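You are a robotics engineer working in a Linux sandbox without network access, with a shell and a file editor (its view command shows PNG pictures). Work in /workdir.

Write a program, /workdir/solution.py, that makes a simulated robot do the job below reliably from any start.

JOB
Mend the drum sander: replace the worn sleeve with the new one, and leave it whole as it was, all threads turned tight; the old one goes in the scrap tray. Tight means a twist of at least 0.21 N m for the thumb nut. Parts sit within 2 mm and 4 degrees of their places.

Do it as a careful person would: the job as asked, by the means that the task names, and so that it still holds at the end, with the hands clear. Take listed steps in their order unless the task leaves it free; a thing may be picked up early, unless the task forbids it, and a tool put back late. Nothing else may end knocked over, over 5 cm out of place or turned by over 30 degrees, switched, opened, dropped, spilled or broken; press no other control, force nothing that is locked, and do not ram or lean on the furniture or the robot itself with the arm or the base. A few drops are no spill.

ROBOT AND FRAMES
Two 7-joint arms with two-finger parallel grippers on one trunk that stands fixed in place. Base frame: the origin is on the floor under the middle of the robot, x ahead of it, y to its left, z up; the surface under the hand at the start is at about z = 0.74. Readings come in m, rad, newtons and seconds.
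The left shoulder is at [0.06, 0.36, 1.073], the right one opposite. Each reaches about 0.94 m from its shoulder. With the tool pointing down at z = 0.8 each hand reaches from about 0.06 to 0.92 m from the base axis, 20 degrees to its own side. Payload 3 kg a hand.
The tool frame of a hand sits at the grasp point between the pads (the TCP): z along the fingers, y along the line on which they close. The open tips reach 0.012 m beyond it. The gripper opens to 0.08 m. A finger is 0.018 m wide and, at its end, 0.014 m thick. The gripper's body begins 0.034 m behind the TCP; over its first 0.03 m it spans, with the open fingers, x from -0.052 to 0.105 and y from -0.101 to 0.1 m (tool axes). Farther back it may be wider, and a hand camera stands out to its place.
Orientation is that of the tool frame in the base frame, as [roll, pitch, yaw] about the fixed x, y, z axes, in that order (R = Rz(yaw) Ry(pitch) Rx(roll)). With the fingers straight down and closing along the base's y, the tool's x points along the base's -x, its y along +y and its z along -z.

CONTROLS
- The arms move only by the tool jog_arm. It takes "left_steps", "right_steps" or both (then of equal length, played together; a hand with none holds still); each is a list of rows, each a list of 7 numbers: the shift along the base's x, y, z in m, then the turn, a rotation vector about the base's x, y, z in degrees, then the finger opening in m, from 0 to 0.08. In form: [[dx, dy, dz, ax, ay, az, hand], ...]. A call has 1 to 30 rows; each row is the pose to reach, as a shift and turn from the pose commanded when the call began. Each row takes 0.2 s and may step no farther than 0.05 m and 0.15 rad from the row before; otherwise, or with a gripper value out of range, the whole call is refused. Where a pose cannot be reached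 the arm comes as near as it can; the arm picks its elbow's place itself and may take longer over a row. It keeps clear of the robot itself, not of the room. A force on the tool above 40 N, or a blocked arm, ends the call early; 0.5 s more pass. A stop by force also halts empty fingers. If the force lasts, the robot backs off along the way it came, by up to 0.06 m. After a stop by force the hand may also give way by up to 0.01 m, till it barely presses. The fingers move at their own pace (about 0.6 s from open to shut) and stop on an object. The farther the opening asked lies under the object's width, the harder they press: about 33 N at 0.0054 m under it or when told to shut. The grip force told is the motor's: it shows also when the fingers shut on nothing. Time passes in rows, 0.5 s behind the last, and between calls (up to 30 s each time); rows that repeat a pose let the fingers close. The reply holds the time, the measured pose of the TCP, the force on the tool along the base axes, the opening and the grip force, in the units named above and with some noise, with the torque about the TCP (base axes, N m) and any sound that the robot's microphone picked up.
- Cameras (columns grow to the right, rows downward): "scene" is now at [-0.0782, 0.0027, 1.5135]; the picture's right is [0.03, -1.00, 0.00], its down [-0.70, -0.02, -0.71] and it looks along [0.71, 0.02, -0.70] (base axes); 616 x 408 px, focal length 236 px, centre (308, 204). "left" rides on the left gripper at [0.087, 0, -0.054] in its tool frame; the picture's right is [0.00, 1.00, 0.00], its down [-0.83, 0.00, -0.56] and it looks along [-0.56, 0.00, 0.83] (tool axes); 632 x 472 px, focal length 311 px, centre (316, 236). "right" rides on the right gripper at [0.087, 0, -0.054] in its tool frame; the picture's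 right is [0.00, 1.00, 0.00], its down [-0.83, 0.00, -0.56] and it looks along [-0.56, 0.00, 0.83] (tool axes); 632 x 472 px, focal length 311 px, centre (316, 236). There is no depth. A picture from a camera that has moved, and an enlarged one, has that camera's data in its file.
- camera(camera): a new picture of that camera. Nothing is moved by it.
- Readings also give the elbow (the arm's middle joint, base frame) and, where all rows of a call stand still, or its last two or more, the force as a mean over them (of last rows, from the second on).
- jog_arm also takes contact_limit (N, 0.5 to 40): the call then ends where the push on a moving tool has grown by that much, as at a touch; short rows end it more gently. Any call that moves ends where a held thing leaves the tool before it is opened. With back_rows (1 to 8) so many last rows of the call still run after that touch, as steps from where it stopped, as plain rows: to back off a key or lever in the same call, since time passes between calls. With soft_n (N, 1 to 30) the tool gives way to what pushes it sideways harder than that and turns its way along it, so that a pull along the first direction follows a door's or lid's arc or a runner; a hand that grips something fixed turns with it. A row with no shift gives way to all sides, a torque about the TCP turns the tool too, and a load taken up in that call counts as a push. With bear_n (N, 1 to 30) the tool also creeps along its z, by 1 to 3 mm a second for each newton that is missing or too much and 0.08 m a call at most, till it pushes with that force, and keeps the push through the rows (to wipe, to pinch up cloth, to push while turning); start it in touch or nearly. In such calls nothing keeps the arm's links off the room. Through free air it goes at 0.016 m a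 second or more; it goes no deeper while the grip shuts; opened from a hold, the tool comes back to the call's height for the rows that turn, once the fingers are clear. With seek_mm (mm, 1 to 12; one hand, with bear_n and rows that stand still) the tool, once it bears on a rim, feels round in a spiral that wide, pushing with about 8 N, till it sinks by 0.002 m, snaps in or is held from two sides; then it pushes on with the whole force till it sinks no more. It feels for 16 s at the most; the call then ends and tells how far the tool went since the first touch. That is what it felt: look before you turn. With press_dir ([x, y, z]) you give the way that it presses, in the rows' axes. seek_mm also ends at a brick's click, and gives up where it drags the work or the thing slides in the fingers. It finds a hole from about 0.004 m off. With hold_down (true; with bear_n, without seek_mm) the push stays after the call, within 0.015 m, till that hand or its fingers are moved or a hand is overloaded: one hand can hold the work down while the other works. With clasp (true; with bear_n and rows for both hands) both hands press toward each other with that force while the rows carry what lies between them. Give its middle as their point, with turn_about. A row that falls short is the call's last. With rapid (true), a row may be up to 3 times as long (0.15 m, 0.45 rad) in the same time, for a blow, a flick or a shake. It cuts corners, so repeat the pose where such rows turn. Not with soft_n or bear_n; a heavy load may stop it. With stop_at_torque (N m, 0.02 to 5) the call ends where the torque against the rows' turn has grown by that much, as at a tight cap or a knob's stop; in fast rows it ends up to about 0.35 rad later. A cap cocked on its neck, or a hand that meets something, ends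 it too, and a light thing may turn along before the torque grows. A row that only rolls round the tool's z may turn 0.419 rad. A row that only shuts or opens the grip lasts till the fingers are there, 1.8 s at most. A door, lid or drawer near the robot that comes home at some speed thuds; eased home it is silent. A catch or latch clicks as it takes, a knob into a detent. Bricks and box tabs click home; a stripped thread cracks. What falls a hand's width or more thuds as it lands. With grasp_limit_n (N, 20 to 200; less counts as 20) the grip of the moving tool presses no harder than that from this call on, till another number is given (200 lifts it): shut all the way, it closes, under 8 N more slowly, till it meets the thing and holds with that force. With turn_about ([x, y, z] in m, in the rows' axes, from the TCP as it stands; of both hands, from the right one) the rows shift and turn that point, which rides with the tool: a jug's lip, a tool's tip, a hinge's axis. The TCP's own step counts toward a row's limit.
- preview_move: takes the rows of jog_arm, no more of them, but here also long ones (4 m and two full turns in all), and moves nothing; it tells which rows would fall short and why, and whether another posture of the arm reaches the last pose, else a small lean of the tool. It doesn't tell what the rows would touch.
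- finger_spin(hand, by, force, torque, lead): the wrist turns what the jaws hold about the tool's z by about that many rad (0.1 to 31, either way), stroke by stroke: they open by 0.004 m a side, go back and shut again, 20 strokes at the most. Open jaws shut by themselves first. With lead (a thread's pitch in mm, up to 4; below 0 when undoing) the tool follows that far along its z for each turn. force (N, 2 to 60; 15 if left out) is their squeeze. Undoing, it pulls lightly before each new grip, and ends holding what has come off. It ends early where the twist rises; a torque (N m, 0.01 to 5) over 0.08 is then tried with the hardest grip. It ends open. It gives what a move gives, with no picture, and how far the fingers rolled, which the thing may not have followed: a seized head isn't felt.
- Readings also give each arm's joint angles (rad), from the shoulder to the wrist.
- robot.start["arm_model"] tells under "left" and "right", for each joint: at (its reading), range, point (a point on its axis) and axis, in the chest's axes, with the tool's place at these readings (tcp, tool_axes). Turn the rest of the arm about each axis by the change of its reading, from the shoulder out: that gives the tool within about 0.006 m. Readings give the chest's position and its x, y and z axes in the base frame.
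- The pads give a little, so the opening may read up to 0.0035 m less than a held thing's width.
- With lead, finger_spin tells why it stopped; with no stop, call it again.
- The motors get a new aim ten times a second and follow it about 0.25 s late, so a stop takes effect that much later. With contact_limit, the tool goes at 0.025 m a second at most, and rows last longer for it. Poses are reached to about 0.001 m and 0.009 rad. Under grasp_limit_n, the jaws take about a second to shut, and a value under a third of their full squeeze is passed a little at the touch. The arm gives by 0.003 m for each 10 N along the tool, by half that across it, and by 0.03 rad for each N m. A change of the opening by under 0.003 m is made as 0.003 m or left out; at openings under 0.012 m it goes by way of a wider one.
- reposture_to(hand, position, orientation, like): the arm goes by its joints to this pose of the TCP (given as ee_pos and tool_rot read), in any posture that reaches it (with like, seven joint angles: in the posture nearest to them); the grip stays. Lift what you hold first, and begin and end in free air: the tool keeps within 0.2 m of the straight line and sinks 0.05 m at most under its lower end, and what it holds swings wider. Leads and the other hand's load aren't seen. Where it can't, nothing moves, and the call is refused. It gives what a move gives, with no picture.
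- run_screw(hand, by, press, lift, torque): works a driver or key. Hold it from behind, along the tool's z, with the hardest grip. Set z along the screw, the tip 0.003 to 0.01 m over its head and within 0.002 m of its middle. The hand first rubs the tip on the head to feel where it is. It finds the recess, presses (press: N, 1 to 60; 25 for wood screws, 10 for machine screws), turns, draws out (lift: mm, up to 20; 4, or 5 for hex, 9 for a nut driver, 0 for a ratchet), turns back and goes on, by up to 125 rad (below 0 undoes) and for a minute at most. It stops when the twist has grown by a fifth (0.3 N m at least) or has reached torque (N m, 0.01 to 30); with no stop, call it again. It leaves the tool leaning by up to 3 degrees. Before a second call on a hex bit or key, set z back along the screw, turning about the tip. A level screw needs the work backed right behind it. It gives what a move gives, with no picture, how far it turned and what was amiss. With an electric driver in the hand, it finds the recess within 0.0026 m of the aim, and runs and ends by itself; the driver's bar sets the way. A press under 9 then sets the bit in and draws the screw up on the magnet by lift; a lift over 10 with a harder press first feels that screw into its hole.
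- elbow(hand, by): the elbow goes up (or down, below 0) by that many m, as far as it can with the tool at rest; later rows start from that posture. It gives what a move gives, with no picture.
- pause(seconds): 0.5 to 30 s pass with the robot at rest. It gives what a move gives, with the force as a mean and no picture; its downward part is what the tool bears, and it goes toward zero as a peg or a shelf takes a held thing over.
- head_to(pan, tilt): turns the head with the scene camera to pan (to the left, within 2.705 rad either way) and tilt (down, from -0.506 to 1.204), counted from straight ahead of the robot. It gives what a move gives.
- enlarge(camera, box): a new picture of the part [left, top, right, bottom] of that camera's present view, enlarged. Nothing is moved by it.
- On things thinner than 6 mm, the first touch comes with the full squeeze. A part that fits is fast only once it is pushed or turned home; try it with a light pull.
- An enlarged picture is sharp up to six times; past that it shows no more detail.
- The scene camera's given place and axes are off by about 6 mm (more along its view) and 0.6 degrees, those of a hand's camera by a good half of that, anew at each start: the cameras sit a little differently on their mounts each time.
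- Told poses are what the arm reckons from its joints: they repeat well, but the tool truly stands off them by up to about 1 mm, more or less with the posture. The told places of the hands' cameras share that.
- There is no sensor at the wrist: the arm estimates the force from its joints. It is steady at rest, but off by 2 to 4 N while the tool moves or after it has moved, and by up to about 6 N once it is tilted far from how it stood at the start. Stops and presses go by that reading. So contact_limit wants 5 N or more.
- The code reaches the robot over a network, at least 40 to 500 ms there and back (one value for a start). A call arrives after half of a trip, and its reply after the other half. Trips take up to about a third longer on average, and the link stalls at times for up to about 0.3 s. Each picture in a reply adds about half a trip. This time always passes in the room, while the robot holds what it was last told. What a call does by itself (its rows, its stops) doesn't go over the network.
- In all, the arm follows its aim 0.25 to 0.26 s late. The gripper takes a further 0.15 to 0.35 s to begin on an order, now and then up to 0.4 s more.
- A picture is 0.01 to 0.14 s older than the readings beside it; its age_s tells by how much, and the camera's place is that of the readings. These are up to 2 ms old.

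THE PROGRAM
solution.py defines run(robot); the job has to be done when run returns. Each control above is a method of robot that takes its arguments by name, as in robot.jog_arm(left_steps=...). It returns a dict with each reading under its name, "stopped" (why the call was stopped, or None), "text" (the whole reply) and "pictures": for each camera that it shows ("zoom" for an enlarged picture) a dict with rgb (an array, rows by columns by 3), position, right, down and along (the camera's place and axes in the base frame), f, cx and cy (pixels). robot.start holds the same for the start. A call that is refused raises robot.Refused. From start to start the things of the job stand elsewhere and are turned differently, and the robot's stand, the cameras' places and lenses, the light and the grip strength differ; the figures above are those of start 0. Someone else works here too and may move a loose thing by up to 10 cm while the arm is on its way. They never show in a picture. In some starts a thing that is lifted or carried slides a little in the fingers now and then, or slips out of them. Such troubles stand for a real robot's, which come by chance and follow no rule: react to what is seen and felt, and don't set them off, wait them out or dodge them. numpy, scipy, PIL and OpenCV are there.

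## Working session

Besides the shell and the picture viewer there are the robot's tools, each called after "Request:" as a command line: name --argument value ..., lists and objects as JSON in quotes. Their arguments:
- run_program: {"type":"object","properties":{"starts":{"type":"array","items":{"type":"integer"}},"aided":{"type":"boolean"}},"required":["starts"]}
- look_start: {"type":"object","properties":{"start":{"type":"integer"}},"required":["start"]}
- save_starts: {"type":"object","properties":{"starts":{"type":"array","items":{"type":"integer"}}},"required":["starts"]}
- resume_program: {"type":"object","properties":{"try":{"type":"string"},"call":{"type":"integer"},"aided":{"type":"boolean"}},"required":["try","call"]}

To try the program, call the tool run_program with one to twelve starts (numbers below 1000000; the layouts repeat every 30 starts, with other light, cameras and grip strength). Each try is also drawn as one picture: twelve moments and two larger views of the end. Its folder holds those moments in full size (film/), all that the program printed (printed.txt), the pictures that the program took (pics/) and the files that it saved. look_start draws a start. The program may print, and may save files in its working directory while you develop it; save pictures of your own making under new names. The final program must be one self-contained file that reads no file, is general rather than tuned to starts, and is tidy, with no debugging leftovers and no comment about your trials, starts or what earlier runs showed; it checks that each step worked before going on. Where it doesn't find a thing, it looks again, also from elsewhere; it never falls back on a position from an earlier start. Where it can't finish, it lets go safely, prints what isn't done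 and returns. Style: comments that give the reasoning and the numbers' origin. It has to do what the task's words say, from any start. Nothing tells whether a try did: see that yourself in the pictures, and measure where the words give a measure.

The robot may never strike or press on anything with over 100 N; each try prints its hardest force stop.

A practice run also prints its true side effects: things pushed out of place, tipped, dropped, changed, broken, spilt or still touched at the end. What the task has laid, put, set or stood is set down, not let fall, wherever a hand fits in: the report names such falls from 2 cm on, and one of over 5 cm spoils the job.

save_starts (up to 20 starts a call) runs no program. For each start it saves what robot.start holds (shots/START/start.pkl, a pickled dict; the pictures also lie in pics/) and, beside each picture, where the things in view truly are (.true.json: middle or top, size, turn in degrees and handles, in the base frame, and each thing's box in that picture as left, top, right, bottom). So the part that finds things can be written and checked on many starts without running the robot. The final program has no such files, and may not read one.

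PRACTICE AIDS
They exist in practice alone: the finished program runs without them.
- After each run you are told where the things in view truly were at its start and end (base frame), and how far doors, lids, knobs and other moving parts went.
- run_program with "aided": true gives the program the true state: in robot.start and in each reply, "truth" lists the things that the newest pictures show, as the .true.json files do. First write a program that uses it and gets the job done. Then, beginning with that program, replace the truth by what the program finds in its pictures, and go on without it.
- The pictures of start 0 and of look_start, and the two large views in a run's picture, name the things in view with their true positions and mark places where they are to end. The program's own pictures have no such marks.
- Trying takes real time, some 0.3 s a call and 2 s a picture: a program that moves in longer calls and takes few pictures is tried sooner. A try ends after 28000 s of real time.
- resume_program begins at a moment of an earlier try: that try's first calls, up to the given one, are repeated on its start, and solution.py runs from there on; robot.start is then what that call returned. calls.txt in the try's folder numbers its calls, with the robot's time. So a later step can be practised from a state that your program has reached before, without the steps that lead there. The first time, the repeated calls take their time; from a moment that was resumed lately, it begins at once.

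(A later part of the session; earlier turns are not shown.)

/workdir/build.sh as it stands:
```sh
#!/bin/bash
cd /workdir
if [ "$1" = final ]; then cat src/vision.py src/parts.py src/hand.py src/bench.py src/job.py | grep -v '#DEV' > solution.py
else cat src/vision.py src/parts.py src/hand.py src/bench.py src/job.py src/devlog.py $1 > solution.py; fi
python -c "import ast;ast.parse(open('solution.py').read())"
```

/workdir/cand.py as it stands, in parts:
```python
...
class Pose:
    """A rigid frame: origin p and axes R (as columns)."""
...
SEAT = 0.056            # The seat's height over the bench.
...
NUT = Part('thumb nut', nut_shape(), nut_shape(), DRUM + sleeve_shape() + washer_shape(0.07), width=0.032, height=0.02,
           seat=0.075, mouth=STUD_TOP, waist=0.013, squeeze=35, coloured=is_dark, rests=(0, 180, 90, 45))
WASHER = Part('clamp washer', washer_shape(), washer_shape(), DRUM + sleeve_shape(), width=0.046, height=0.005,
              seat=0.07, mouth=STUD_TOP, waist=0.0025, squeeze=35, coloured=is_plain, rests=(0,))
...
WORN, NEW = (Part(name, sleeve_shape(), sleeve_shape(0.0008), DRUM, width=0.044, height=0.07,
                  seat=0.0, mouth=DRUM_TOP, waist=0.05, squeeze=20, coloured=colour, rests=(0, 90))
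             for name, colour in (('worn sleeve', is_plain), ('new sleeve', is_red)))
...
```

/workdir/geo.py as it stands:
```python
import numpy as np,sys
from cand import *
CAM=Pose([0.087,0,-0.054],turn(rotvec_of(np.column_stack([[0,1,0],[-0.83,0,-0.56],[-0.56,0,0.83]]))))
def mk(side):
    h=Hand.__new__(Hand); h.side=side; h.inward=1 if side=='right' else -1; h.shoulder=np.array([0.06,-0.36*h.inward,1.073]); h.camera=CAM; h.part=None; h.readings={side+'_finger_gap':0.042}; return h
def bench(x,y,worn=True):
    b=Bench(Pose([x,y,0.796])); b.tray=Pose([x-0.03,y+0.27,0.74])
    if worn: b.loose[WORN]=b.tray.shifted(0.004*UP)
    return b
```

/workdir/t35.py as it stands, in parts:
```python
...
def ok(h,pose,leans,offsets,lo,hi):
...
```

```bash
cd /workdir && grep "tray" runs/053_start*/log.txt | grep -v STEP | cut -c1-120; sed -n 38,48p runs/055_start621/log.txt | cut -c1-200;  sed -n 64,73p runs/055_start621/log.txt | cut -c1-200; python - <<'EOF'
import numpy as np
st=eval(open('runs/055_start621/states.txt').readline(),{'np':np}); print(st['sander'],st['tray'],st['loose'])
EOF
```

```text
runs/053_start600/log.txt:[41] tray [0.6228 0.2646 0.7352] 0.99730193059888 0.91
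runs/053_start600/log.txt:[69] tray [0.6228 0.2646 0.7351] 1.0101548791103645 0.92
runs/053_start600/log.txt:[92] tray [0.6228 0.2646 0.7351] 1.046786488767351 0.91
runs/053_start600/log.txt:[103] tray [0.6225 0.2644 0.7354] 1.1412197191553037 0.92
runs/053_start600/log.txt:[121] tray [0.6205 0.2644 0.7379] -0.12733379779936482 0.94
runs/053_start600/log.txt:[136] tray [0.6203 0.2641 0.7371] -0.2198970839893738 0.88
runs/053_start607/log.txt:[41] tray [0.6656 0.1653 0.74  ] 0.9055833372966251 0.94
runs/053_start607/log.txt:[69] tray [0.6657 0.1654 0.74  ] 0.9430384495408016 0.94
runs/053_start607/log.txt:[92] tray [0.6603 0.1647 0.7441] 1.2631343572288072 0.93
runs/053_start607/log.txt:[103] tray [0.6658 0.1654 0.74  ] 0.8412100588414385 0.94
runs/053_start607/log.txt:[120] tray [0.6684 0.165  0.7375] 0.1179385145095977 0.95
runs/053_start607/log.txt:[135] tray [0.6703 0.165  0.7364] 0.2275433711140984 0.89
runs/053_start621/log.txt:[41] tray [0.6644 0.3646 0.7432] 0.8041141234162866 0.84
runs/053_start621/log.txt:[68] tray [0.6658 0.3652 0.7416] 0.9303782018471937 0.85
runs/053_start621/log.txt:[91] tray [0.6632 0.3637 0.7437] 0.9997406778008318 0.85
runs/053_start621/log.txt:[102] tray [0.6643 0.3646 0.7432] 0.837508227617923 0.84
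runs/053_start621/log.txt:[118] tray [0.6711 0.3649 0.7374] 0.015225983923525909 0.95
runs/053_start621/log.txt:[133] tray [0.6709 0.3642 0.7367] -0.05317062426608669 0.91
runs/053_start621/log.txt:[154] tray [0.6728 0.3683 0.736 ] 0.3699034083165862 0.8
runs/053_start622/log.txt:[42] tray [0.6162 0.1624 0.742 ] 1.1814653394313244 0.9
runs/053_start622/log.txt:[71] tray [0.6166 0.1629 0.7418] 1.5596240670693147 0.87
runs/053_start622/log.txt:[92] tray [0.6163 0.1624 0.742 ] 1.1921348003536665 0.89
runs/053_start622/log.txt:[102] tray [0.6162 0.1623 0.7421] 1.0820359739190988 0.9
runs/053_start622/log.txt:[118] tray [0.6215 0.1652 0.7378] 0.030177508688650538 0.95
runs/053_start622/log.txt:[133] tray [0.6211 0.1649 0.7371] 0.04495712143966552 0.9
[238] see_load clamp washer [ 0.0001 -0.0001  0.0131] [ 0.2316 -0.3618] 0.96 
[241] 656 l follow<travel<stage [0.6204, 0.2335, 0.7663] lean [0.  0.2] yaw -72 F [0.6, 0.1, -0.3] Mz 0.07 gap 0.0416 33.5 
[242] 662 l follow<travel<stage [0.6205, 0.2695, 0.7968] lean [-0.3 -0.1] yaw 60 F [1.5, -0.5, 0.6] Mz -0.01 gap 0.0416 33.4 
[243] 664 l follow<travel<stage [0.659, 0.2695, 0.7969] lean [-0.3 -0.1] yaw 60 F [0.8, -0.5, 1.0] Mz -0.07 gap 0.0416 33.9 
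[244] 666 l follow<move<travel [0.6588, 0.2699, 0.7735] lean [-0.3 -0.1] yaw 60 F [-0.1, -1.0, -0.2] Mz 0.01 gap 0.0416 33.8 
[245] 669 l feel<lower<stage [0.6598, 0.2691, 0.7534] lean [-0.3 -0.1] yaw 60 F [2.7, 1.6, 0.2] Mz -0.02 gap 0.0416 33.7 ["stopped in row 13 (left hand): the force on the tool changed by as much as wa
[246] 671 l release<stage<<lambda> [0.6591, 0.2693, 0.7534] lean [-0.3 -0.1] yaw 60 F [0.6, 1.0, 0.9] Mz -0.01 gap 0.0597 0.1 
[247] 673 l follow<move<stage [0.6589, 0.2699, 0.7932] lean [-0.3 -0.1] yaw 60 F [0.9, -0.9, -0.9] Mz -0.26 gap 0.0597 0.0 
[248] 675 l follow<move<rise [0.6589, 0.2694, 0.9664] lean [-0.3 -0.1] yaw 60 F [1.0, 0.9, 0.5] Mz -0.08 gap 0.0597 0.1 
[248] STAGED clamp washer -0.04 0.175
[250] 681 l follow<move<travel [0.5584, 0.2438, 0.9667] lean [ 0.1 -0.4] yaw -45 F [1.7, 1.0, 0.7] Mz 0.11 gap 0.0597 0.0 
[267] 710 l follow<move<pick_up [0.6559, 0.2649, 0.7778] lean [0.2 0.1] yaw 62 F [0.1, -0.5, 1.4] Mz -0.03 gap 0.0416 34.3 
[268] see_load clamp washer [-0.0045 -0.0002  0.0129] [-0.0746  0.1767] 0.91 
[271] 715 l follow<travel<stage [0.6198, 0.265, 0.7962] lean [0.2 0.1] yaw 62 F [1.5, -0.4, 1.0] Mz 0.03 gap 0.0416 34.3 
[272] 721 l follow<travel<stage [0.6199, 0.2269, 0.8177] lean [ 0.1 -0.2] yaw -90 F [0.0, 0.8, 0.6] Mz 0.09 gap 0.0416 34.2 
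[273] 724 l follow<travel<stage [0.6636, 0.2276, 0.8173] lean [ 0.1 -0.2] yaw -90 F [-0.1, -0.6, 0.4] Mz 0.04 gap 0.0416 33.9 
[274] 725 l follow<move<travel [0.6638, 0.2279, 0.7727] lean [ 0.1 -0.2] yaw -90 F [0.3, 0.5, 0.5] Mz 0.11 gap 0.0416 33.6 
[275] 729 l feel<lower<stage [0.6641, 0.2274, 0.7532] lean [ 0.1 -0.1] yaw -90 F [1.2, 0.9, 0.4] Mz 0.05 gap 0.0416 33.8 ["stopped in row 13 (left hand): the force on the tool changed by as much as wa
[276] 730 l release<stage<<lambda> [0.6641, 0.2274, 0.7532] lean [ 0.1 -0.1] yaw -90 F [1.3, 0.8, 0.7] Mz 0.04 gap 0.0597 0.1 
[277] 732 l follow<move<stage [0.6637, 0.227, 0.7928] lean [ 0.1 -0.1] yaw -90 F [-0.1, -0.3, 0.4] Mz -0.1 gap 0.0597 0.0 
[278] 734 l follow<move<rise [0.6637, 0.2272, 0.967] lean [ 0.1 -0.1] yaw -90 F [-0.2, 1.2, -0.2] Mz -0.13 gap 0.0597 0.1 
([0.7002180619869116, 0.09479672034002688, 0.7961000000498436], [[0.9999765346978724, -0.0068505513380164446, 0.0], [0.0068505513380164446, 0.9999765346978724, 0.0], [-0.0, 0.0, 1.0]]) ([0.6728185643272974, 0.3682666317616485, 0.7401000000498436], [[0.9999791577484902, -0.006455986500643967, 6.56271656877236e-05], [0.006455988570530234, 0.9999791593963557, -3.137731935880051e-05], [-6.54232264277683e-05, 3.1800353616414945e-05, 0.9999999973542699]]) {'thumb nut': ([0.5709931743294869, -0.05549533097574872, 0.7403110016027635], [[0.9531992136609228, -0.30234292355263187, -0.0001251153345050466], [0.3023429335644909, 0.9531992160976683, 7.038756145272814e-05], [9.79786576606496e-05, -0.00010492110549640868, 0.9999999896958727]]), 'clamp washer': ([0.5752044684888751, 0.25467849601660886, 0.7403323315833942], [[0.9999999563942229, 4.527509723447634e-08, -0.00029531601799713986], [4.4907398268563424e-08, 0.9999999533726783, 0.00030537622728826953], [0.0002953160180532831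, -0.0003053762272339759, 0.999999909766901]]), 'worn sleeve': ([0.6709320010913479, 0.36547700517109644, 0.7448883545332634], [[0.9999999122848228, 8.686410938357626e-08, -0.00041884405113529427], [1.6354074708492962e-07, 0.9999998212892144, 0.0005978473991004868], [0.00041884402821482666, -0.0005978474151582654, 0.9999997335740388]])}
```

```bash
cd /workdir && ./build.sh
```

```text
(no output)
```

Request:
run_program --starts '[721,722,723,724,725,726,728,729,730,731,732,733]'

```text
start 721: the program ran to its end; ended at 827 s after 256 calls; force stops 0; side effects: none; picture: runs/056_start721/film.png
truly, at the start (base frame, m): new sleeve middle [0.505, -0.29, 0.775], turned -58.0 degrees; clamp washer middle [0.65, -0.005, 0.868], turned -90.0 degrees; thumb nut middle [0.65, -0.005, 0.881], turned -90.0 degrees; worn sleeve middle [0.65, -0.005, 0.831], turned -90.0 degrees; scrap tray top [0.62, 0.265, 0.744], turned -90.0 degrees; scrap tray middle [0.62, 0.265, 0.755], turned -90.0 degrees; sander leaflet middle [0.836, 0.383, 0.873], turned -91.0 degrees; drum sander middle [0.677, -0.005, 0.813], turned -90.0 degrees; mailer leaflet middle [0.833, -0.395, 0.873], turned 90.0 degrees
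truly, at the end (base frame, m): new sleeve middle [0.65, -0.005, 0.831], turned -55.0 degrees; clamp washer middle [0.65, -0.005, 0.868], turned -83.0 degrees; thumb nut middle [0.65, -0.005, 0.881], turned -160.0 degrees; worn sleeve middle [0.621, 0.265, 0.779], turned -75.0 degrees; scrap tray top [0.62, 0.265, 0.744], turned -90.0 degrees; scrap tray middle [0.62, 0.265, 0.755], turned -90.0 degrees
truly, parts that move: white mailer tuck flap turns from 90 (shut) to 0 (open) degrees: -0 at the start, -0 to -0 on the way, -0 at the end; white mailer lid turns from 90 (shut) to 0 (open) degrees: -0 at the start, -0 to -0 on the way, -0 at the end; white mailer left lid wing turns from 90 (shut) to 0 (open) degrees: 0 at the start, 0 to 0 on the way, 0 at the end; white mailer right lid wing turns from 90 (shut) to 0 (open) degrees: 0 at the start, 0 to 0 on the way, 0 at the end; white mailer back wall turns from 90 (shut) to 0 (open) degrees: -0 at the start, -0 to -0 on the way, -0 at the end; white mailer left back ear turns from 90 (shut) to 0 (open) degrees: 0 at the start, 0 to 0 on the way, 0 at the end; white mailer right back ear turns from 90 (shut) to 0 (open) degrees: 0 at the start, 0 to 0 on the way, 0 at the end; white mailer left inner wall turns from 90 (shut) to 0 (open) degrees: 0 at the start, 0 to 0 on the way, 0 at the end
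Done: the new sleeve is on, the thumb nut is tight, and the worn sleeve is in the scrap tray.

start 722: the program ran to its end; ended at 897 s after 267 calls; force stops 0; side effects: none; picture: runs/056_start722/film.png
truly, at the start (base frame, m): new sleeve middle [0.569, -0.201, 0.775], turned -37.0 degrees; clamp washer middle [0.7, 0.045, 0.868], turned -90.0 degrees; thumb nut middle [0.7, 0.045, 0.881], turned -90.0 degrees; worn sleeve middle [0.7, 0.045, 0.831], turned -90.0 degrees; scrap tray top [0.67, 0.315, 0.744], turned -90.0 degrees; scrap tray middle [0.67, 0.315, 0.755], turned -90.0 degrees
truly, at the end (base frame, m): new sleeve middle [0.7, 0.045, 0.831], turned -104.0 degrees; clamp washer middle [0.7, 0.044, 0.868], turned -24.0 degrees; thumb nut middle [0.7, 0.045, 0.881], turned -110.0 degrees; worn sleeve middle [0.67, 0.315, 0.779], turned -72.0 degrees; scrap tray top [0.67, 0.315, 0.744], turned -90.0 degrees; scrap tray middle [0.67, 0.315, 0.755], turned -90.0 degrees
truly, parts that move: white mailer tuck flap turns from 90 (shut) to 0 (open) degrees: -0 at the start, -0 to -0 on the way, -0 at the end; white mailer lid turns from 90 (shut) to 0 (open) degrees: -0 at the start, -0 to -0 on the way, -0 at the end; white mailer left lid wing turns from 90 (shut) to 0 (open) degrees: 0 at the start, 0 to 0 on the way, 0 at the end; white mailer right lid wing turns from 90 (shut) to 0 (open) degrees: 0 at the start, 0 to 0 on the way, 0 at the end; white mailer back wall turns from 90 (shut) to 0 (open) degrees: -0 at the start, -0 to -0 on the way, -0 at the end; white mailer left back ear turns from 90 (shut) to 0 (open) degrees: 0 at the start, 0 to 0 on the way, 0 at the end; white mailer right back ear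 turns from 90 (shut) to 0 (open) degrees: 0 at the start, 0 to 0 on the way, 0 at the end
Trouble: stopped in row 11 (left hand): the held thing left the tool; the commanded pose is now the measured one
Trouble: stopped in row 11 (right hand): the held thing left the tool; the commanded pose is now the measured one
Done: the new sleeve is on, the thumb nut is tight, and the worn sleeve is in the scrap tray.

start 723: the program ran to its end; ended at 1009 s after 321 calls; force stops 0; side effects: none; picture: runs/056_start723/film.png
truly, at the start (base frame, m): new sleeve middle [0.602, -0.228, 0.775], turned -164.0 degrees; clamp washer middle [0.7, -0.055, 0.868], turned -90.0 degrees; thumb nut middle [0.7, -0.055, 0.881], turned -90.0 degrees; worn sleeve middle [0.7, -0.055, 0.831], turned -90.0 degrees; scrap tray top [0.67, 0.215, 0.744], turned -90.0 degrees; scrap tray middle [0.67, 0.215, 0.755], turned -90.0 degrees; drum sander middle [0.727, -0.055, 0.813], turned -90.0 degrees; sander leaflet middle [0.89, 0.333, 0.873], turned -92.0 degrees
truly, at the end (base frame, m): new sleeve middle [0.699, -0.055, 0.831], turned -171.0 degrees; clamp washer middle [0.7, -0.054, 0.868], turned -90.0 degrees; thumb nut middle [0.7, -0.055, 0.881], turned 172.0 degrees; worn sleeve middle [0.672, 0.215, 0.779], turned -75.0 degrees; scrap tray top [0.67, 0.215, 0.744], turned -90.0 degrees; scrap tray middle [0.67, 0.215, 0.755], turned -90.0 degrees
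truly, parts that move: white mailer tuck flap turns from 90 (shut) to 0 (open) degrees: -0 at the start, -0 to -0 on the way, -0 at the end; white mailer lid turns from 90 (shut) to 0 (open) degrees: -0 at the start, -0 to -0 on the way, -0 at the end; white mailer left lid wing turns from 90 (shut) to 0 (open) degrees: 0 at the start, 0 to 0 on the way, 0 at the end; white mailer right lid wing turns from 90 (shut) to 0 (open) degrees: 0 at the start, 0 to 0 on the way, 0 at the end; white mailer back wall turns from 90 (shut) to 0 (open) degrees: -0 at the start, -0 to -0 on the way, -0 at the end; white mailer left back ear turns from 90 (shut) to 0 (open) degrees: 0 at the start, 0 to 0 on the way, 0 at the end; white mailer right back ear turns from 90 (shut) to 0 (open) degrees: 0 at the start, 0 to 0 on the way, 0 at the end; white mailer left inner wall turns from 90 (shut) to 0 (open) degrees: 0 at the start, 0 to 0 on the way, 0 at the end
Trouble: stopped in row 11 (right hand): the held thing left the tool; the commanded pose is now the measured one
Trouble: stopped in row 10 (right hand): the held thing left the tool; the commanded pose is now the measured one
Trouble: stopped in row 3 (right hand): the held thing left the tool; the commanded pose is now the measured one
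Done: the new sleeve is on, the thumb nut is tight, and the worn sleeve is in the scrap tray.

start 724: the program ran to its end; ended at 846 s after 256 calls; force stops 0; side effects: none; picture: runs/056_start724/film.png
truly, at the start (base frame, m): new sleeve middle [0.592, -0.202, 0.775], turned 72.0 degrees; clamp washer middle [0.7, -0.055, 0.868], turned -90.0 degrees; thumb nut middle [0.7, -0.055, 0.881], turned -90.0 degrees; worn sleeve middle [0.7, -0.055, 0.831], turned -90.0 degrees; scrap tray top [0.67, 0.215, 0.744], turned -90.0 degrees; scrap tray middle [0.67, 0.215, 0.755], turned -90.0 degrees; drum sander middle [0.727, -0.055, 0.813], turned -90.0 degrees
truly, at the end (base frame, m): new sleeve middle [0.699, -0.055, 0.831], turned 76.0 degrees; clamp washer middle [0.7, -0.055, 0.868], turned -142.0 degrees; thumb nut middle [0.699, -0.055, 0.881], turned -157.0 degrees; worn sleeve middle [0.671, 0.215, 0.779], turned -75.0 degrees; scrap tray top [0.67, 0.215, 0.744], turned -90.0 degrees; scrap tray middle [0.67, 0.215, 0.755], turned -90.0 degrees
truly, parts that move: white mailer tuck flap turns from 90 (shut) to 0 (open) degrees: -0 at the start, -0 to -0 on the way, -0 at the end; white mailer lid turns from 90 (shut) to 0 (open) degrees: -0 at the start, -0 to -0 on the way, -0 at the end; white mailer left lid wing turns from 90 (shut) to 0 (open) degrees: 0 at the start, 0 to 0 on the way, 0 at the end; white mailer right lid wing turns from 90 (shut) to 0 (open) degrees: 0 at the start, 0 to 0 on the way, 0 at the end; white mailer back wall turns from 90 (shut) to 0 (open) degrees: -0 at the start, -0 to -0 on the way, -0 at the end; white mailer left back ear turns from 90 (shut) to 0 (open) degrees: 0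 at the start, 0 to 0 on the way, 0 at the end; white mailer right back ear turns from 90 (shut) to 0 (open) degrees: 0 at the start, 0 to 0 on the way, 0 at the end; white mailer left inner wall turns from 90 (shut) to 0 (open) degrees: 0 at the start, 0 to 0 on the way, 0 at the end
Done: the new sleeve is on, the thumb nut is tight, and the worn sleeve is in the scrap tray.

start 725: the program ran to its end; ended at 846 s after 244 calls; force stops 0; side effects: none; picture: runs/056_start725/film.png
truly, at the start (base frame, m): new sleeve middle [0.514, -0.158, 0.775], turned -62.0 degrees; clamp washer middle [0.65, 0.045, 0.868], turned -90.0 degrees; thumb nut middle [0.65, 0.045, 0.881], turned -90.0 degrees; worn sleeve middle [0.65, 0.045, 0.831], turned -90.0 degrees; scrap tray top [0.62, 0.315, 0.744], turned -90.0 degrees; drum sander middle [0.677, 0.045, 0.813], turned -90.0 degrees; scrap tray middle [0.62, 0.315, 0.755], turned -90.0 degrees; mailer leaflet middle [0.833, -0.345, 0.873], turned 90.0 degrees; sander leaflet middle [0.881, 0.437, 0.873], turned -94.0 degrees
truly, at the end (base frame, m): new sleeve middle [0.65, 0.045, 0.831], turned -63.0 degrees; clamp washer middle [0.65, 0.045, 0.868], turned -24.0 degrees; thumb nut middle [0.65, 0.045, 0.881], turned -84.0 degrees; worn sleeve middle [0.621, 0.315, 0.779], turned -75.0 degrees; scrap tray top [0.62, 0.315, 0.744], turned -90.0 degrees; scrap tray middle [0.62, 0.315, 0.755], turned -90.0 degrees
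truly, parts that move: white mailer tuck flap turns from 90 (shut) to 0 (open) degrees: -0 at the start, -0 to -0 on the way, -0 at the end; white mailer lid turns from 90 (shut) to 0 (open) degrees: -0 at the start, -0 to -0 on the way, -0 at the end; white mailer left lid wing turns from 90 (shut) to 0 (open) degrees: 0 at the start, 0 to 0 on the way, 0 at the end; white mailer right lid wing turns from 90 (shut) to 0 (open) degrees: 0 at the start, 0 to 0 on the way, 0 at the end; white mailer back wall turns from 90 (shut) to 0 (open) degrees: -0 at the start, -0 to -0 on the way, -0 at the end; white mailer left back ear turns from 90 (shut) to 0 (open) degrees: 0 at the start, 0 to 0 on the way, 0 at the end; white mailer right back ear turns from 90 (shut) to 0 (open) degrees: 0 at the start, 0 to 0 on the way, 0 at the end
Done: the new sleeve is on, the thumb nut is tight, and the worn sleeve is in the scrap tray.

start 726: the program ran to its end; ended at 874 s after 243 calls; force stops 0; side effects: none; picture: runs/056_start726/film.png
truly, at the start (base frame, m): new sleeve middle [0.488, -0.221, 0.775], turned -91.0 degrees; clamp washer middle [0.65, -0.055, 0.868], turned -90.0 degrees; thumb nut middle [0.65, -0.055, 0.881], turned -90.0 degrees; worn sleeve middle [0.65, -0.055, 0.831], turned -90.0 degrees; scrap tray top [0.62, 0.215, 0.744], turned -90.0 degrees; scrap tray middle [0.62, 0.215, 0.755], turned -90.0 degrees; sander leaflet middle [0.831, 0.339, 0.873], turned -89.0 degrees; mailer leaflet middle [0.833, -0.445, 0.873], turned 90.0 degrees; drum sander middle [0.677, -0.055, 0.813], turned -90.0 degrees
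truly, at the end (base frame, m): new sleeve middle [0.65, -0.054, 0.831], turned -89.0 degrees; clamp washer middle [0.65, -0.055, 0.868], turned -98.0 degrees; thumb nut middle [0.649, -0.055, 0.881], turned -157.0 degrees; worn sleeve middle [0.621, 0.215, 0.779], turned -75.0 degrees; scrap tray top [0.62, 0.215, 0.744], turned -90.0 degrees; scrap tray middle [0.62, 0.215, 0.755], turned -90.0 degrees
truly, parts that move: white mailer tuck flap turns from 90 (shut) to 0 (open) degrees: -0 at the start, -0 to -0 on the way, -0 at the end; white mailer lid turns from 90 (shut) to 0 (open) degrees: -0 at the start, -0 to -0 on the way, -0 at the end; white mailer left lid wing turns from 90 (shut) to 0 (open) degrees: 0 at the start, 0 to 0 on the way, 0 at the end; white mailer right lid wing turns from 90 (shut) to 0 (open) degrees: 0 at the start, 0 to 0 on the way, 0 at the end; white mailer back wall turns from 90 (shut) to 0 (open) degrees: -0 at the start, -0 to -0 on the way, -0 at the end; white mailer left back ear turns from 90 (shut) to 0 (open) degrees: 0 at the start, 0 to 0 on the way, 0 at the end; white mailer right back ear turns from 90 (shut) to 0 (open) degrees: 0 at the start, 0 to 0 on the way, 0 at the end; white mailer left inner wall turns from 90 (shut) to 0 (open) degrees: 0 at the start, 0 to 0 on the way, 0 at the end
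Done: the new sleeve is on, the thumb nut is tight, and the worn sleeve is in the scrap tray.

start 728: the program ran to its end; ended at 873 s after 263 calls; force stops 0; side effects: none; picture: runs/056_start728/film.png
truly, at the start (base frame, m): new sleeve middle [0.627, -0.199, 0.775], turned -141.0 degrees; clamp washer middle [0.7, -0.055, 0.868], turned -90.0 degrees; thumb nut middle [0.7, -0.055, 0.881], turned -90.0 degrees; worn sleeve middle [0.7, -0.055, 0.831], turned -90.0 degrees; scrap tray top [0.67, 0.215, 0.744], turned -90.0 degrees; scrap tray middle [0.67, 0.215, 0.755], turned -90.0 degrees; drum sander middle [0.727, -0.055, 0.813], turned -90.0 degrees; sander leaflet middle [0.907, 0.338, 0.873], turned -88.0 degrees
truly, at the end (base frame, m): new sleeve middle [0.699, -0.055, 0.831], turned -156.0 degrees; clamp washer middle [0.7, -0.055, 0.868], turned -84.0 degrees; thumb nut middle [0.699, -0.055, 0.881], turned -157.0 degrees; worn sleeve middle [0.671, 0.214, 0.779], turned -75.0 degrees; scrap tray top [0.67, 0.215, 0.744], turned -90.0 degrees; scrap tray middle [0.67, 0.215, 0.755], turned -90.0 degrees
truly, parts that move: white mailer tuck flap turns from 90 (shut) to 0 (open) degrees: -0 at the start, -0 to -0 on the way, -0 at the end; white mailer lid turns from 90 (shut) to 0 (open) degrees: -0 at the start, -0 to -0 on the way, -0 at the end; white mailer left lid wing turns from 90 (shut) to 0 (open) degrees: 0 at the start, 0 to 0 on the way, 0 at the end; white mailer right lid wing turns from 90 (shut) to 0 (open) degrees: 0 at the start, 0 to 0 on the way, 0 at the end; white mailer back wall turns from 90 (shut) to 0 (open) degrees: -0 at the start, -0 to -0 on the way, -0 at the end; white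 mailer left back ear turns from 90 (shut) to 0 (open) degrees: 0 at the start, 0 to 0 on the way, 0 at the end; white mailer right back ear turns from 90 (shut) to 0 (open) degrees: 0 at the start, 0 to 0 on the way, 0 at the end; white mailer left inner wall turns from 90 (shut) to 0 (open) degrees: 0 at the start, 0 to 0 on the way, 0 at the end
Trouble: the clamp washer is no longer where it was
Done: the new sleeve is on, the thumb nut is tight, and the worn sleeve is in the scrap tray.

start 729: the program ran to its end; ended at 829 s after 266 calls; force stops 0; side effects: none; picture: runs/056_start729/film.png
truly, at the start (base frame, m): new sleeve middle [0.532, -0.209, 0.775], turned -63.0 degrees; clamp washer middle [0.7, -0.005, 0.868], turned -90.0 degrees; thumb nut middle [0.7, -0.005, 0.881], turned -90.0 degrees; worn sleeve middle [0.7, -0.005, 0.831], turned -90.0 degrees; scrap tray top [0.67, 0.265, 0.744], turned -90.0 degrees; drum sander middle [0.727, -0.005, 0.813], turned -90.0 degrees; scrap tray middle [0.67, 0.265, 0.755], turned -90.0 degrees; mailer leaflet middle [0.883, -0.395, 0.873], turned 90.0 degrees
truly, at the end (base frame, m): new sleeve middle [0.7, -0.005, 0.831], turned -60.0 degrees; clamp washer middle [0.7, -0.005, 0.868], turned -67.0 degrees; thumb nut middle [0.7, -0.005, 0.881], turned -178.0 degrees; worn sleeve middle [0.671, 0.264, 0.779], turned -75.0 degrees; scrap tray top [0.67, 0.265, 0.744], turned -90.0 degrees; scrap tray middle [0.67, 0.265, 0.755], turned -90.0 degrees
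truly, parts that move: white mailer tuck flap turns from 90 (shut) to 0 (open) degrees: -0 at the start, -0 to -0 on the way, -0 at the end; white mailer lid turns from 90 (shut) to 0 (open) degrees: -0 at the start, -0 to -0 on the way, -0 at the end; white mailer left lid wing turns from 90 (shut) to 0 (open) degrees: 0 at the start, 0 to 0 on the way, 0 at the end; white mailer right lid wing turns from 90 (shut) to 0 (open) degrees: 0 at the start, 0 to 0 on the way, 0 at the end; white mailer back wall turns from 90 (shut) to 0 (open) degrees: -0 at the start, -0 to -0 on the way, -0 at the end; white mailer left back ear turns from 90 (shut) to 0 (open) degrees: 0 at the start, 0 to 0 on the way, 0 at the end; white mailer right back ear turns from 90 (shut) to 0 (open) degrees: 0 at the start, 0 to 0 on the way, 0 at the end; white mailer left inner wall turns from 90 (shut) to 0 (open) degrees: 0 at the start, 0 to 0 on the way, 0 at the end
Done: the new sleeve is on, the thumb nut is tight, and the worn sleeve is in the scrap tray.

start 730: the program ran to its end; ended at 878 s after 271 calls; force stops 0; side effects: none; picture: runs/056_start730/film.png
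truly, at the start (base frame, m): new sleeve middle [0.685, -0.17, 0.775], turned 104.0 degrees; clamp washer middle [0.7, -0.005, 0.868], turned -90.0 degrees; thumb nut middle [0.7, -0.005, 0.881], turned -90.0 degrees; worn sleeve middle [0.7, -0.005, 0.831], turned -90.0 degrees; scrap tray top [0.67, 0.265, 0.744], turned -90.0 degrees; mailer leaflet middle [0.883, -0.395, 0.873], turned 90.0 degrees; scrap tray middle [0.67, 0.265, 0.755], turned -90.0 degrees; drum sander middle [0.727, -0.005, 0.813], turned -90.0 degrees
truly, at the end (base frame, m): new sleeve middle [0.7, -0.005, 0.831], turned 102.0 degrees; clamp washer middle [0.7, -0.005, 0.868], turned -78.0 degrees; thumb nut middle [0.699, -0.005, 0.881], turned -148.0 degrees; worn sleeve middle [0.671, 0.266, 0.766], turned -89.0 degrees; scrap tray top [0.67, 0.265, 0.744], turned -90.0 degrees; scrap tray middle [0.67, 0.265, 0.755], turned -90.0 degrees
truly, parts that move: white mailer tuck flap turns from 90 (shut) to 0 (open) degrees: -0 at the start, -0 to -0 on the way, -0 at the end; white mailer lid turns from 90 (shut) to 0 (open) degrees: -0 at the start, -0 to -0 on the way, -0 at the end; white mailer left lid wing turns from 90 (shut) to 0 (open) degrees: 0 at the start, 0 to 0 on the way, 0 at the end; white mailer right lid wing turns from 90 (shut) to 0 (open) degrees: 0 at the start, 0 to 0 on the way, 0 at the end; white mailer back wall turns from 90 (shut) to 0 (open) degrees: -0 at the start, -0 to -0 on the way, -0 at the end; white mailer left back ear turns from 90 (shut) to 0 (open) degrees: 0 at the start, 0 to 0 on the way, 0 at the end; white mailer right back ear turns from 90 (shut) to 0 (open) degrees: 0 at the start, 0 to 0 on the way, 0 at the end
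Trouble: stopped in row 8 (left hand): the held thing left the tool; the commanded pose is now the measured one
Trouble: stopped in row 11 (right hand): the held thing left the tool; the commanded pose is now the measured one
Done: the new sleeve is on, the thumb nut is tight, and the worn sleeve is in the scrap tray.

start 731: the program ran to its end; ended at 847 s after 242 calls; force stops 0; side effects: none; picture: runs/056_start731/film.png
truly, at the start (base frame, m): new sleeve middle [0.623, -0.246, 0.775], turned 64.0 degrees; clamp washer middle [0.7, -0.055, 0.868], turned -90.0 degrees; thumb nut middle [0.7, -0.055, 0.881], turned -90.0 degrees; worn sleeve middle [0.7, -0.055, 0.831], turned -90.0 degrees; scrap tray top [0.67, 0.215, 0.744], turned -90.0 degrees; drum sander middle [0.727, -0.055, 0.813], turned -90.0 degrees; scrap tray middle [0.67, 0.215, 0.755], turned -90.0 degrees
truly, at the end (base frame, m): new sleeve middle [0.7, -0.054, 0.831], turned 70.0 degrees; clamp washer middle [0.7, -0.055, 0.868], turned -170.0 degrees; thumb nut middle [0.7, -0.055, 0.881], turned -132.0 degrees; worn sleeve middle [0.672, 0.214, 0.779], turned -75.0 degrees; scrap tray top [0.67, 0.215, 0.744], turned -90.0 degrees; scrap tray middle [0.67, 0.215, 0.755], turned -90.0 degrees
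truly, parts that move: white mailer tuck flap turns from 90 (shut) to 0 (open) degrees: -0 at the start, -0 to -0 on the way, -0 at the end; white mailer lid turns from 90 (shut) to 0 (open) degrees: -0 at the start, -0 to -0 on the way, -0 at the end; white mailer left lid wing turns from 90 (shut) to 0 (open) degrees: 0 at the start, 0 to 0 on the way, 0 at the end; white mailer right lid wing turns from 90 (shut) to 0 (open) degrees: 0 at the start, 0 to 0 on the way, 0 at the end; white mailer back wall turns from 90 (shut) to 0 (open) degrees: -0 at the start, -0 to -0 on the way, -0 at the end; white mailer left back ear turns from 90 (shut) to 0 (open) degrees: 0 at the start, 0 to 0 on the way, 0 at the end; white mailer right back ear turns from 90 (shut) to 0 (open) degrees: 0 at the start, 0 to 0 on the way, 0 at the end
Done: the new sleeve is on, the thumb nut is tight, and the worn sleeve is in the scrap tray.

start 732: the program ran to its end; ended at 868 s after 243 calls; force stops 0; side effects: none; picture: runs/056_start732/film.png
truly, at the start (base frame, m): new sleeve middle [0.56, -0.088, 0.775], turned 134.0 degrees; clamp washer middle [0.7, -0.005, 0.868], turned -90.0 degrees; thumb nut middle [0.7, -0.005, 0.881], turned -90.0 degrees; worn sleeve middle [0.7, -0.005, 0.831], turned -90.0 degrees; scrap tray top [0.67, 0.265, 0.744], turned -90.0 degrees; scrap tray middle [0.67, 0.265, 0.755], turned -90.0 degrees; sander leaflet middle [0.847, 0.395, 0.873], turned -91.0 degrees; drum sander middle [0.727, -0.005, 0.813], turned -90.0 degrees; mailer leaflet middle [0.883, -0.395, 0.873], turned 90.0 degrees
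truly, at the end (base frame, m): new sleeve middle [0.7, -0.004, 0.831], turned 136.0 degrees; clamp washer middle [0.7, -0.005, 0.868], turned -82.0 degrees; thumb nut middle [0.7, -0.005, 0.881], turned -180.0 degrees; worn sleeve middle [0.67, 0.265, 0.779], turned -75.0 degrees; scrap tray top [0.67, 0.265, 0.744], turned -90.0 degrees; scrap tray middle [0.67, 0.265, 0.755], turned -90.0 degrees
truly, parts that move: white mailer tuck flap turns from 90 (shut) to 0 (open) degrees: -0 at the start, -0 to -0 on the way, -0 at the end; white mailer lid turns from 90 (shut) to 0 (open) degrees: -0 at the start, -0 to -0 on the way, -0 at the end; white mailer left lid wing turns from 90 (shut) to 0 (open) degrees: 0 at the start, 0 to 0 on the way, 0 at the end; white mailer right lid wing turns from 90 (shut) to 0 (open) degrees: 0 at the start, 0 to 0 on the way, 0 at the end; white mailer back wall turns from 90 (shut) to 0 (open) degrees: -0 at the start, -0 to -0 on the way, -0 at the end; white mailer left back ear turns from 90 (shut) to 0 (open) degrees: 0 at the start, 0 to 0 on the way, 0 at the end; white mailer right back ear turns from 90 (shut) to 0 (open) degrees: 0 at the start, 0 to 0 on the way, 0 at the end; white mailer left inner wall turns from 90 (shut) to 0 (open) degrees: 0 at the start, 0 to 0 on the way, 0 at the end
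Done: the new sleeve is on, the thumb nut is tight, and the worn sleeve is in the scrap tray.

start 733: the program ran to its end; ended at 870 s after 265 calls; force stops 0; side effects: none; picture: runs/056_start733/film.png
truly, at the start (base frame, m): new sleeve middle [0.641, -0.239, 0.775], turned 168.0 degrees; clamp washer middle [0.7, -0.055, 0.868], turned -90.0 degrees; thumb nut middle [0.7, -0.055, 0.881], turned -90.0 degrees; worn sleeve middle [0.7, -0.055, 0.831], turned -90.0 degrees; scrap tray top [0.67, 0.215, 0.744], turned -90.0 degrees; scrap tray middle [0.67, 0.215, 0.755], turned -90.0 degrees; sander leaflet middle [0.894, 0.324, 0.873], turned -83.0 degrees; drum sander middle [0.727, -0.055, 0.813], turned -90.0 degrees
truly, at the end (base frame, m): new sleeve middle [0.7, -0.055, 0.831], turned 142.0 degrees; clamp washer middle [0.7, -0.054, 0.868], turned -82.0 degrees; thumb nut middle [0.7, -0.055, 0.881], turned -149.0 degrees; worn sleeve middle [0.671, 0.215, 0.779], turned -75.0 degrees; scrap tray top [0.67, 0.215, 0.744], turned -90.0 degrees; scrap tray middle [0.67, 0.215, 0.755], turned -90.0 degrees
truly, parts that move: white mailer tuck flap turns from 90 (shut) to 0 (open) degrees: -0 at the start, -0 to -0 on the way, -0 at the end; white mailer lid turns from 90 (shut) to 0 (open) degrees: -0 at the start, -0 to -0 on the way, -0 at the end; white mailer left lid wing turns from 90 (shut) to 0 (open) degrees: 0 at the start, 0 to 0 on the way, 0 at the end; white mailer right lid wing turns from 90 (shut) to 0 (open) degrees: 0 at the start, 0 to 0 on the way, 0 at the end; white mailer back wall turns from 90 (shut) to 0 (open) degrees: -0 at the start, -0 to -0 on the way, -0 at the end; white mailer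 left back ear turns from 90 (shut) to 0 (open) degrees: 0 at the start, 0 to 0 on the way, 0 at the end; white mailer right back ear turns from 90 (shut) to 0 (open) degrees: 0 at the start, 0 to 0 on the way, 0 at the end
Trouble: stopped in row 9 (right hand): the held thing left the tool; the commanded pose is now the measured one
Done: the new sleeve is on, the thumb nut is tight, and the worn sleeve is in the scrap tray.
```

```bash
cd /workdir && awk '/STEP put the worn/,/STEP put on the new/' runs/056_start730/log.txt | cut -c1-220 | tail -22; python - <<'EOF'
import glob,numpy as np
for f in sorted(glob.glob('runs/05[36]*/states.txt')):
    tr={}
    for l in open(f):
        st=eval(l,{'np':np}); s=np.array(st['sander'][0])
        for k,v in st['loose'].items():
            p=(np.array(v[0])-s)[:2]
            t=tr.setdefault(k.split()[1][:3] if 'sleeve' not in k else k[:3],[])
            if not t or np.linalg.norm(t[-1]-p)>0.015: t.append(p)
    print(f.split('/')[1][-3:],' | '.join(k+' '+' > '.join('%.2f,%.2f'%tuple(p) for p in t) for k,t in tr.items()))
EOF
```

```text
[124] 436 l follow<travel<set_down [0.6194, 0.2646, 0.8595] lean [0.3 0.1] yaw -0 F [2.8, 0.2, -0.6] Mz 0.04 gap 0.0434 17.6 
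[125] 438 l follow<travel<set_down [0.6202, 0.2647, 0.8589] lean [0.1 0.5] yaw -19 F [0.3, -0.2, -1.2] Mz -0.06 gap 0.0343 0.1 ['stopped in row 8 (left hand): the held thing left the tool; the commanded pose is now the m
[125] TROUBLE Trouble('stopped in row 8 (left hand): the held thing left the tool; the commanded pose is now the measured one')
[126] 440 l let_go<attempt<run [0.6201, 0.2646, 0.8592] lean [0.1 0.5] yaw -19 F [0.1, 0.3, -1.5] Mz -0.07 gap 0.0 19.0 
[127] 442 l release<let_go<attempt [0.6201, 0.2646, 0.8592] lean [0.1 0.5] yaw -19 F [0.2, 0.3, -1.5] Mz -0.06 gap 0.0584 0.1 
[128] 444 l follow<move<rise [0.6196, 0.2652, 0.9666] lean [0.1 0.5] yaw -19 F [1.4, -0.2, -2.0] Mz 0.11 gap 0.0584 0.1 
[129] tray [0.6729 0.2645 0.735 ] 0.5279306348718421 0.86
[130] 448 l follow<move<travel [0.6991, -0.0045, 0.9671] lean [ 0.1 -0.3] yaw -45 F [-0.1, 0.0, -0.4] Mz -0.08 gap 0.0584 0.0 
[131] 450 l follow<move<travel [0.6995, -0.0047, 0.9517] lean [ 0.1 -0.3] yaw -45 F [-0.6, -0.3, -0.7] Mz 0.03 gap 0.0584 0.2 
[132] on_spindle worn sleeve [-0.0025 -0.0019 -0.0017] [0.01   0.0112] 0.4
[132] on_spindle worn sleeve [-0.0025 -0.002  -0.0018] [0.0741 0.0829] 0.4
[133] 451 l follow<move<rise [0.6993, -0.0048, 0.9664] lean [0.1 0.1] yaw -45 F [-0.4, -0.8, -1.2] Mz 0.13 gap 0.0584 0.1 
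[134] 454 l follow<move<travel [0.6399, -0.0047, 0.9809] lean [-0.2 -0.2] yaw 0 F [1.3, -0.8, 0.2] Mz 0.01 gap 0.0584 0.1 
[135] overlook [ 0.7006 -0.0036  0.7956] [ 0.0012  0.0001 -0.0065] 0.65
[136] 457 l follow<move<travel [0.62, 0.2649, 0.967] lean [-0.2 -0.2] yaw -45 F [0.5, -1.2, -1.3] Mz 0.15 gap 0.0584 0.1 
[137] search worn sleeve [([0.647, 0.265, 0.765], 93, 0.54), ([0.641, 0.271, 0.785], 29, 0.53), ([0.65, 0.307, 0.772], 78, 0.52)] 
[138] search worn sleeve [([0.67, 0.264, 0.766], 90, 0.85), ([0.717, 0.048, 0.814], 89, 0.61), ([0.621, -0.061, 0.762], 90, 0.6)] 
[139] 470 l follow<move<travel [0.62, 0.2646, 0.9669] lean [-0.2 -0.2] yaw -45 F [0.4, -1.1, -1.2] Mz 0.16 gap 0.0584 0.0 
[140] 471 l follow<move<travel [0.62, 0.2646, 0.9669] lean [-0.2 -0.2] yaw -45 F [0.6, -1.1, -1.2] Mz 0.16 gap 0.0584 0.1 
[141] 472 l follow<move<travel [0.6702, 0.2645, 0.967] lean [-0.3 -0.1] yaw -45 F [-0.3, 0.2, -1.6] Mz -0.04 gap 0.0584 0.1 
[142] search worn sleeve [([0.671, 0.266, 0.766], 90, 0.92), ([0.653, 0.266, 0.766], 90, 0.69), ([0.689, 0.29, 0.766], 90, 0.42)] 
[142] STEP put on the new sleeve
600 new -0.05,-0.25 | nut -0.11,-0.14 | was -0.12,0.14 | wor -0.03,0.27
607 new -0.13,-0.27 | nut 0.00,-0.19 > 0.00,-0.11 > -0.01,-0.14 > -0.07,-0.16 > -0.06,-0.20 | was -0.01,-0.27 | wor -0.03,0.27
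621 new -0.05,-0.24 > 0.01,-0.17 | nut -0.13,-0.15 | was -0.12,0.16 | wor -0.03,0.27
622 new -0.16,-0.09 | nut 0.00,-0.18 | was -0.03,-0.29 | wor -0.03,0.27
721 new -0.15,-0.28 | nut 0.00,-0.18 | was 0.01,-0.29 | wor -0.03,0.27
722 new -0.13,-0.25 > -0.09,-0.17 > -0.14,-0.23 | nut -0.04,-0.17 | was -0.12,0.14 | wor -0.03,0.27
723 new -0.10,-0.18 > -0.08,-0.14 | nut 0.00,-0.08 > -0.05,-0.04 > -0.07,-0.29 > -0.05,-0.33 | was 0.01,-0.29 | wor -0.03,0.27
724 new -0.10,-0.15 | nut 0.02,-0.26 | was -0.06,-0.24 | wor -0.03,0.27
725 new -0.13,-0.20 | nut -0.01,-0.19 | was -0.12,0.15 | wor -0.03,0.27
726 new -0.16,-0.17 | nut 0.00,-0.18 | was -0.04,-0.29 | wor -0.03,0.27
728 new -0.07,-0.14 | nut -0.03,-0.26 | was 0.02,-0.35 > 0.03,-0.28 | wor -0.03,0.27
729 new -0.17,-0.21 | nut 0.00,-0.18 | was 0.00,-0.29 | wor -0.03,0.27
730 new -0.01,-0.17 | nut -0.05,-0.26 > -0.03,-0.17 > -0.04,-0.20 | was 0.00,-0.35 | wor -0.08,0.27 > -0.06,0.27
731 new -0.08,-0.19 | nut -0.04,-0.32 | was -0.12,0.15 | wor -0.03,0.27
732 new -0.14,-0.08 | nut 0.00,-0.18 | was -0.04,-0.29 | wor -0.03,0.27
733 new -0.06,-0.18 > -0.05,-0.15 | nut -0.04,-0.30 | was -0.12,0.14 | wor -0.03,0.27
```

```bash
cd /workdir && python - <<'EOF'
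import glob,numpy as np,re,os
for f in sorted(glob.glob('runs/*/states.txt')):
    d=os.path.dirname(f)
    if not os.path.exists(d+'/log.txt'): continue
    log=open(d+'/log.txt').read()
    if 'STEP find the sander' not in log and 'STEP survey' not in log: continue
    tr={}; prev={}
    drops=[int(m) for m in re.findall(r'\[(\d+)\] TROUBLE[^\n]*(?:left the tool|not in the fingers|where it was laid)',log)]
    since={}
    for l in open(f):
        try: st=eval(l,{'np':np})
        except Exception: continue
        s=np.array(st['sander'][0]); cur={k:(np.array(v[0])-s)[:2] for k,v in st['loose'].items()}
        if st.get('tray'): cur['tray']=(np.array(st['tray'][0])-s)[:2]
        for k,p in cur.items():
            if k in prev and np.linalg.norm(prev[k]-p)>0.02 and not any(0<=st['n']-n<25 for n in drops):
                print(d[5:],st['n'],k,prev[k].round(3),p.round(3),'d',(p-prev[k]).round(3),round(np.linalg.norm(p-prev[k]),3))
        prev=cur
EOF
```

```text
029_start10 182 clamp washer [-0.109 -0.195] [-0.047 -0.131] d [0.062 0.064] 0.089
030_start17 169 new sleeve [-0.035 -0.175] [-0.003 -0.233] d [ 0.032 -0.058] 0.067
033_start15 144 new sleeve [-0.17  -0.153] [-0.167 -0.215] d [ 0.003 -0.062] 0.062
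033_start25 105 tray [-0.031  0.264] [-0.052  0.265] d [-0.021  0.001] 0.021
033_start25 121 tray [-0.052  0.265] [-0.029  0.27 ] d [0.023 0.005] 0.023
033_start25 147 new sleeve [-0.169 -0.138] [-0.092 -0.164] d [ 0.077 -0.026] 0.081
033_start27 183 clamp washer [-0.01  -0.349] [-0.091 -0.336] d [-0.081  0.013] 0.083
037_start125 144 new sleeve [-0.136 -0.203] [-0.17  -0.122] d [-0.034  0.08 ] 0.087
056_start728 186 clamp washer [ 0.015 -0.349] [ 0.026 -0.279] d [0.011 0.07 ] 0.071
```

```bash
cd /workdir && cat > t39.py <<'EOF'
from geo import *
src=open('t35.py').read(); exec(src[src.index('def ok'):src.index('base=')])
H=[mk('left'),mk('right')]; rng=np.random.default_rng(0); L=(0,10,20,30,40,45)
cases={'0':[(WASHER,(0.7,0.095),(-0.12,0.15)),(WASHER,(0.7,-0.055),(-0.12,0.15)),(WASHER,(0.7,-0.055),(0.0,-0.29)),(WASHER,(0.7,-0.055),(0.02,-0.35)),(WASHER,(0.7,-0.105),(-0.01,-0.27)),(NEW,(0.65,-0.055),(0.023,-0.191))],
'1':[(NUT,(0.7,-0.005),(0.0,-0.18)),(NUT,(0.7,-0.105),(0.0,-0.19)),(NUT,(0.7,-0.055),(0.02,-0.26)),(NUT,(0.65,0.045),(-0.01,-0.19)),(NEW,(0.7,-0.005),(-0.015,-0.165))]}[sys.argv[1]]
for part,s,p0 in cases:
    b=bench(*s); r=part.width/2+0.005; dead=[]; n=0
    off=[(0,0,0)]+{NUT:[(0,0,0.006),(0.008,0,0)],WASHER:[(0.005,0,0),(-0.005,0,0)]}.get(part,[])
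    while n<300:
        a=rng.uniform(0,2*np.pi); x,y=p0+rng.uniform(0.06,0.1)*np.array([np.cos(a),np.sin(a)])
        if (abs(x)<0.08+r and abs(y)<0.095+r) or (abs(x+0.03)<0.055+r and abs(y-0.27)<0.065+r) or (x>0.087-r and y<-0.18+r) or x<-0.22: continue
        n+=1; p=Pose(b.sander.p+[x,y,-SEAT]); hs=H if p.p[1]>0 else H[::-1]
        if not any(ok(h,p,L,off,-75,195) for h in hs): dead.append((round(float(x),3),round(float(y),3)))
    print(part.name,s,p0,'dead %.1f%%'%(100*len(dead)/n),dead[:6],flush=True)
EOF
(timeout 570 python t39.py 0 > /tmp/a.txt &  timeout 570 python t39.py 1 > /tmp/b.txt & wait); cat /tmp/{a,b}.txt
```

```text
clamp washer (0.7, 0.095) (-0.12, 0.15) dead 0.0% []
clamp washer (0.7, -0.055) (-0.12, 0.15) dead 0.0% []
clamp washer (0.7, -0.055) (0.0, -0.29) dead 0.0% []
clamp washer (0.7, -0.055) (0.02, -0.35) dead 0.0% []
clamp washer (0.7, -0.105) (-0.01, -0.27) dead 0.0% []
new sleeve (0.65, -0.055) (0.023, -0.191) dead 0.0% []
thumb nut (0.7, -0.005) (0.0, -0.18) dead 4.0% [(0.059, -0.165), (0.086, -0.158), (0.09, -0.155), (0.076, -0.139), (0.082, -0.146), (0.086, -0.143)]
thumb nut (0.7, -0.105) (0.0, -0.19) dead 7.0% [(0.058, -0.152), (0.056, -0.159), (0.066, -0.155), (0.056, -0.165), (0.086, -0.147), (0.085, -0.15)]
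thumb nut (0.7, -0.055) (0.02, -0.26) dead 0.0% []
thumb nut (0.65, 0.045) (-0.01, -0.19) dead 1.0% [(0.065, -0.154), (0.061, -0.167), (0.074, -0.155)]
new sleeve (0.7, -0.005) (-0.015, -0.165) dead 0.0% []
```

```bash
cd /workdir && sed -i 's/NUT:\[(0,0,0.006),(0.008,0,0)\]/NUT:[(0,0,0.006),(0,0,0.01),(0.008,0,0)]/' t39.py && timeout 570 python t39.py 1
```

```text
thumb nut (0.7, -0.005) (0.0, -0.18) dead 2.7% [(0.086, -0.158), (0.09, -0.155), (0.082, -0.146), (0.086, -0.143), (0.086, -0.158), (0.066, -0.163)]
thumb nut (0.7, -0.105) (0.0, -0.19) dead 2.3% [(0.086, -0.147), (0.085, -0.15), (0.055, -0.144), (0.066, -0.123), (0.078, -0.158), (0.078, -0.148)]
thumb nut (0.7, -0.055) (0.02, -0.26) dead 0.0% []
thumb nut (0.65, 0.045) (-0.01, -0.19) dead 0.0% []
new sleeve (0.7, -0.005) (-0.015, -0.165) dead 0.0% []
```

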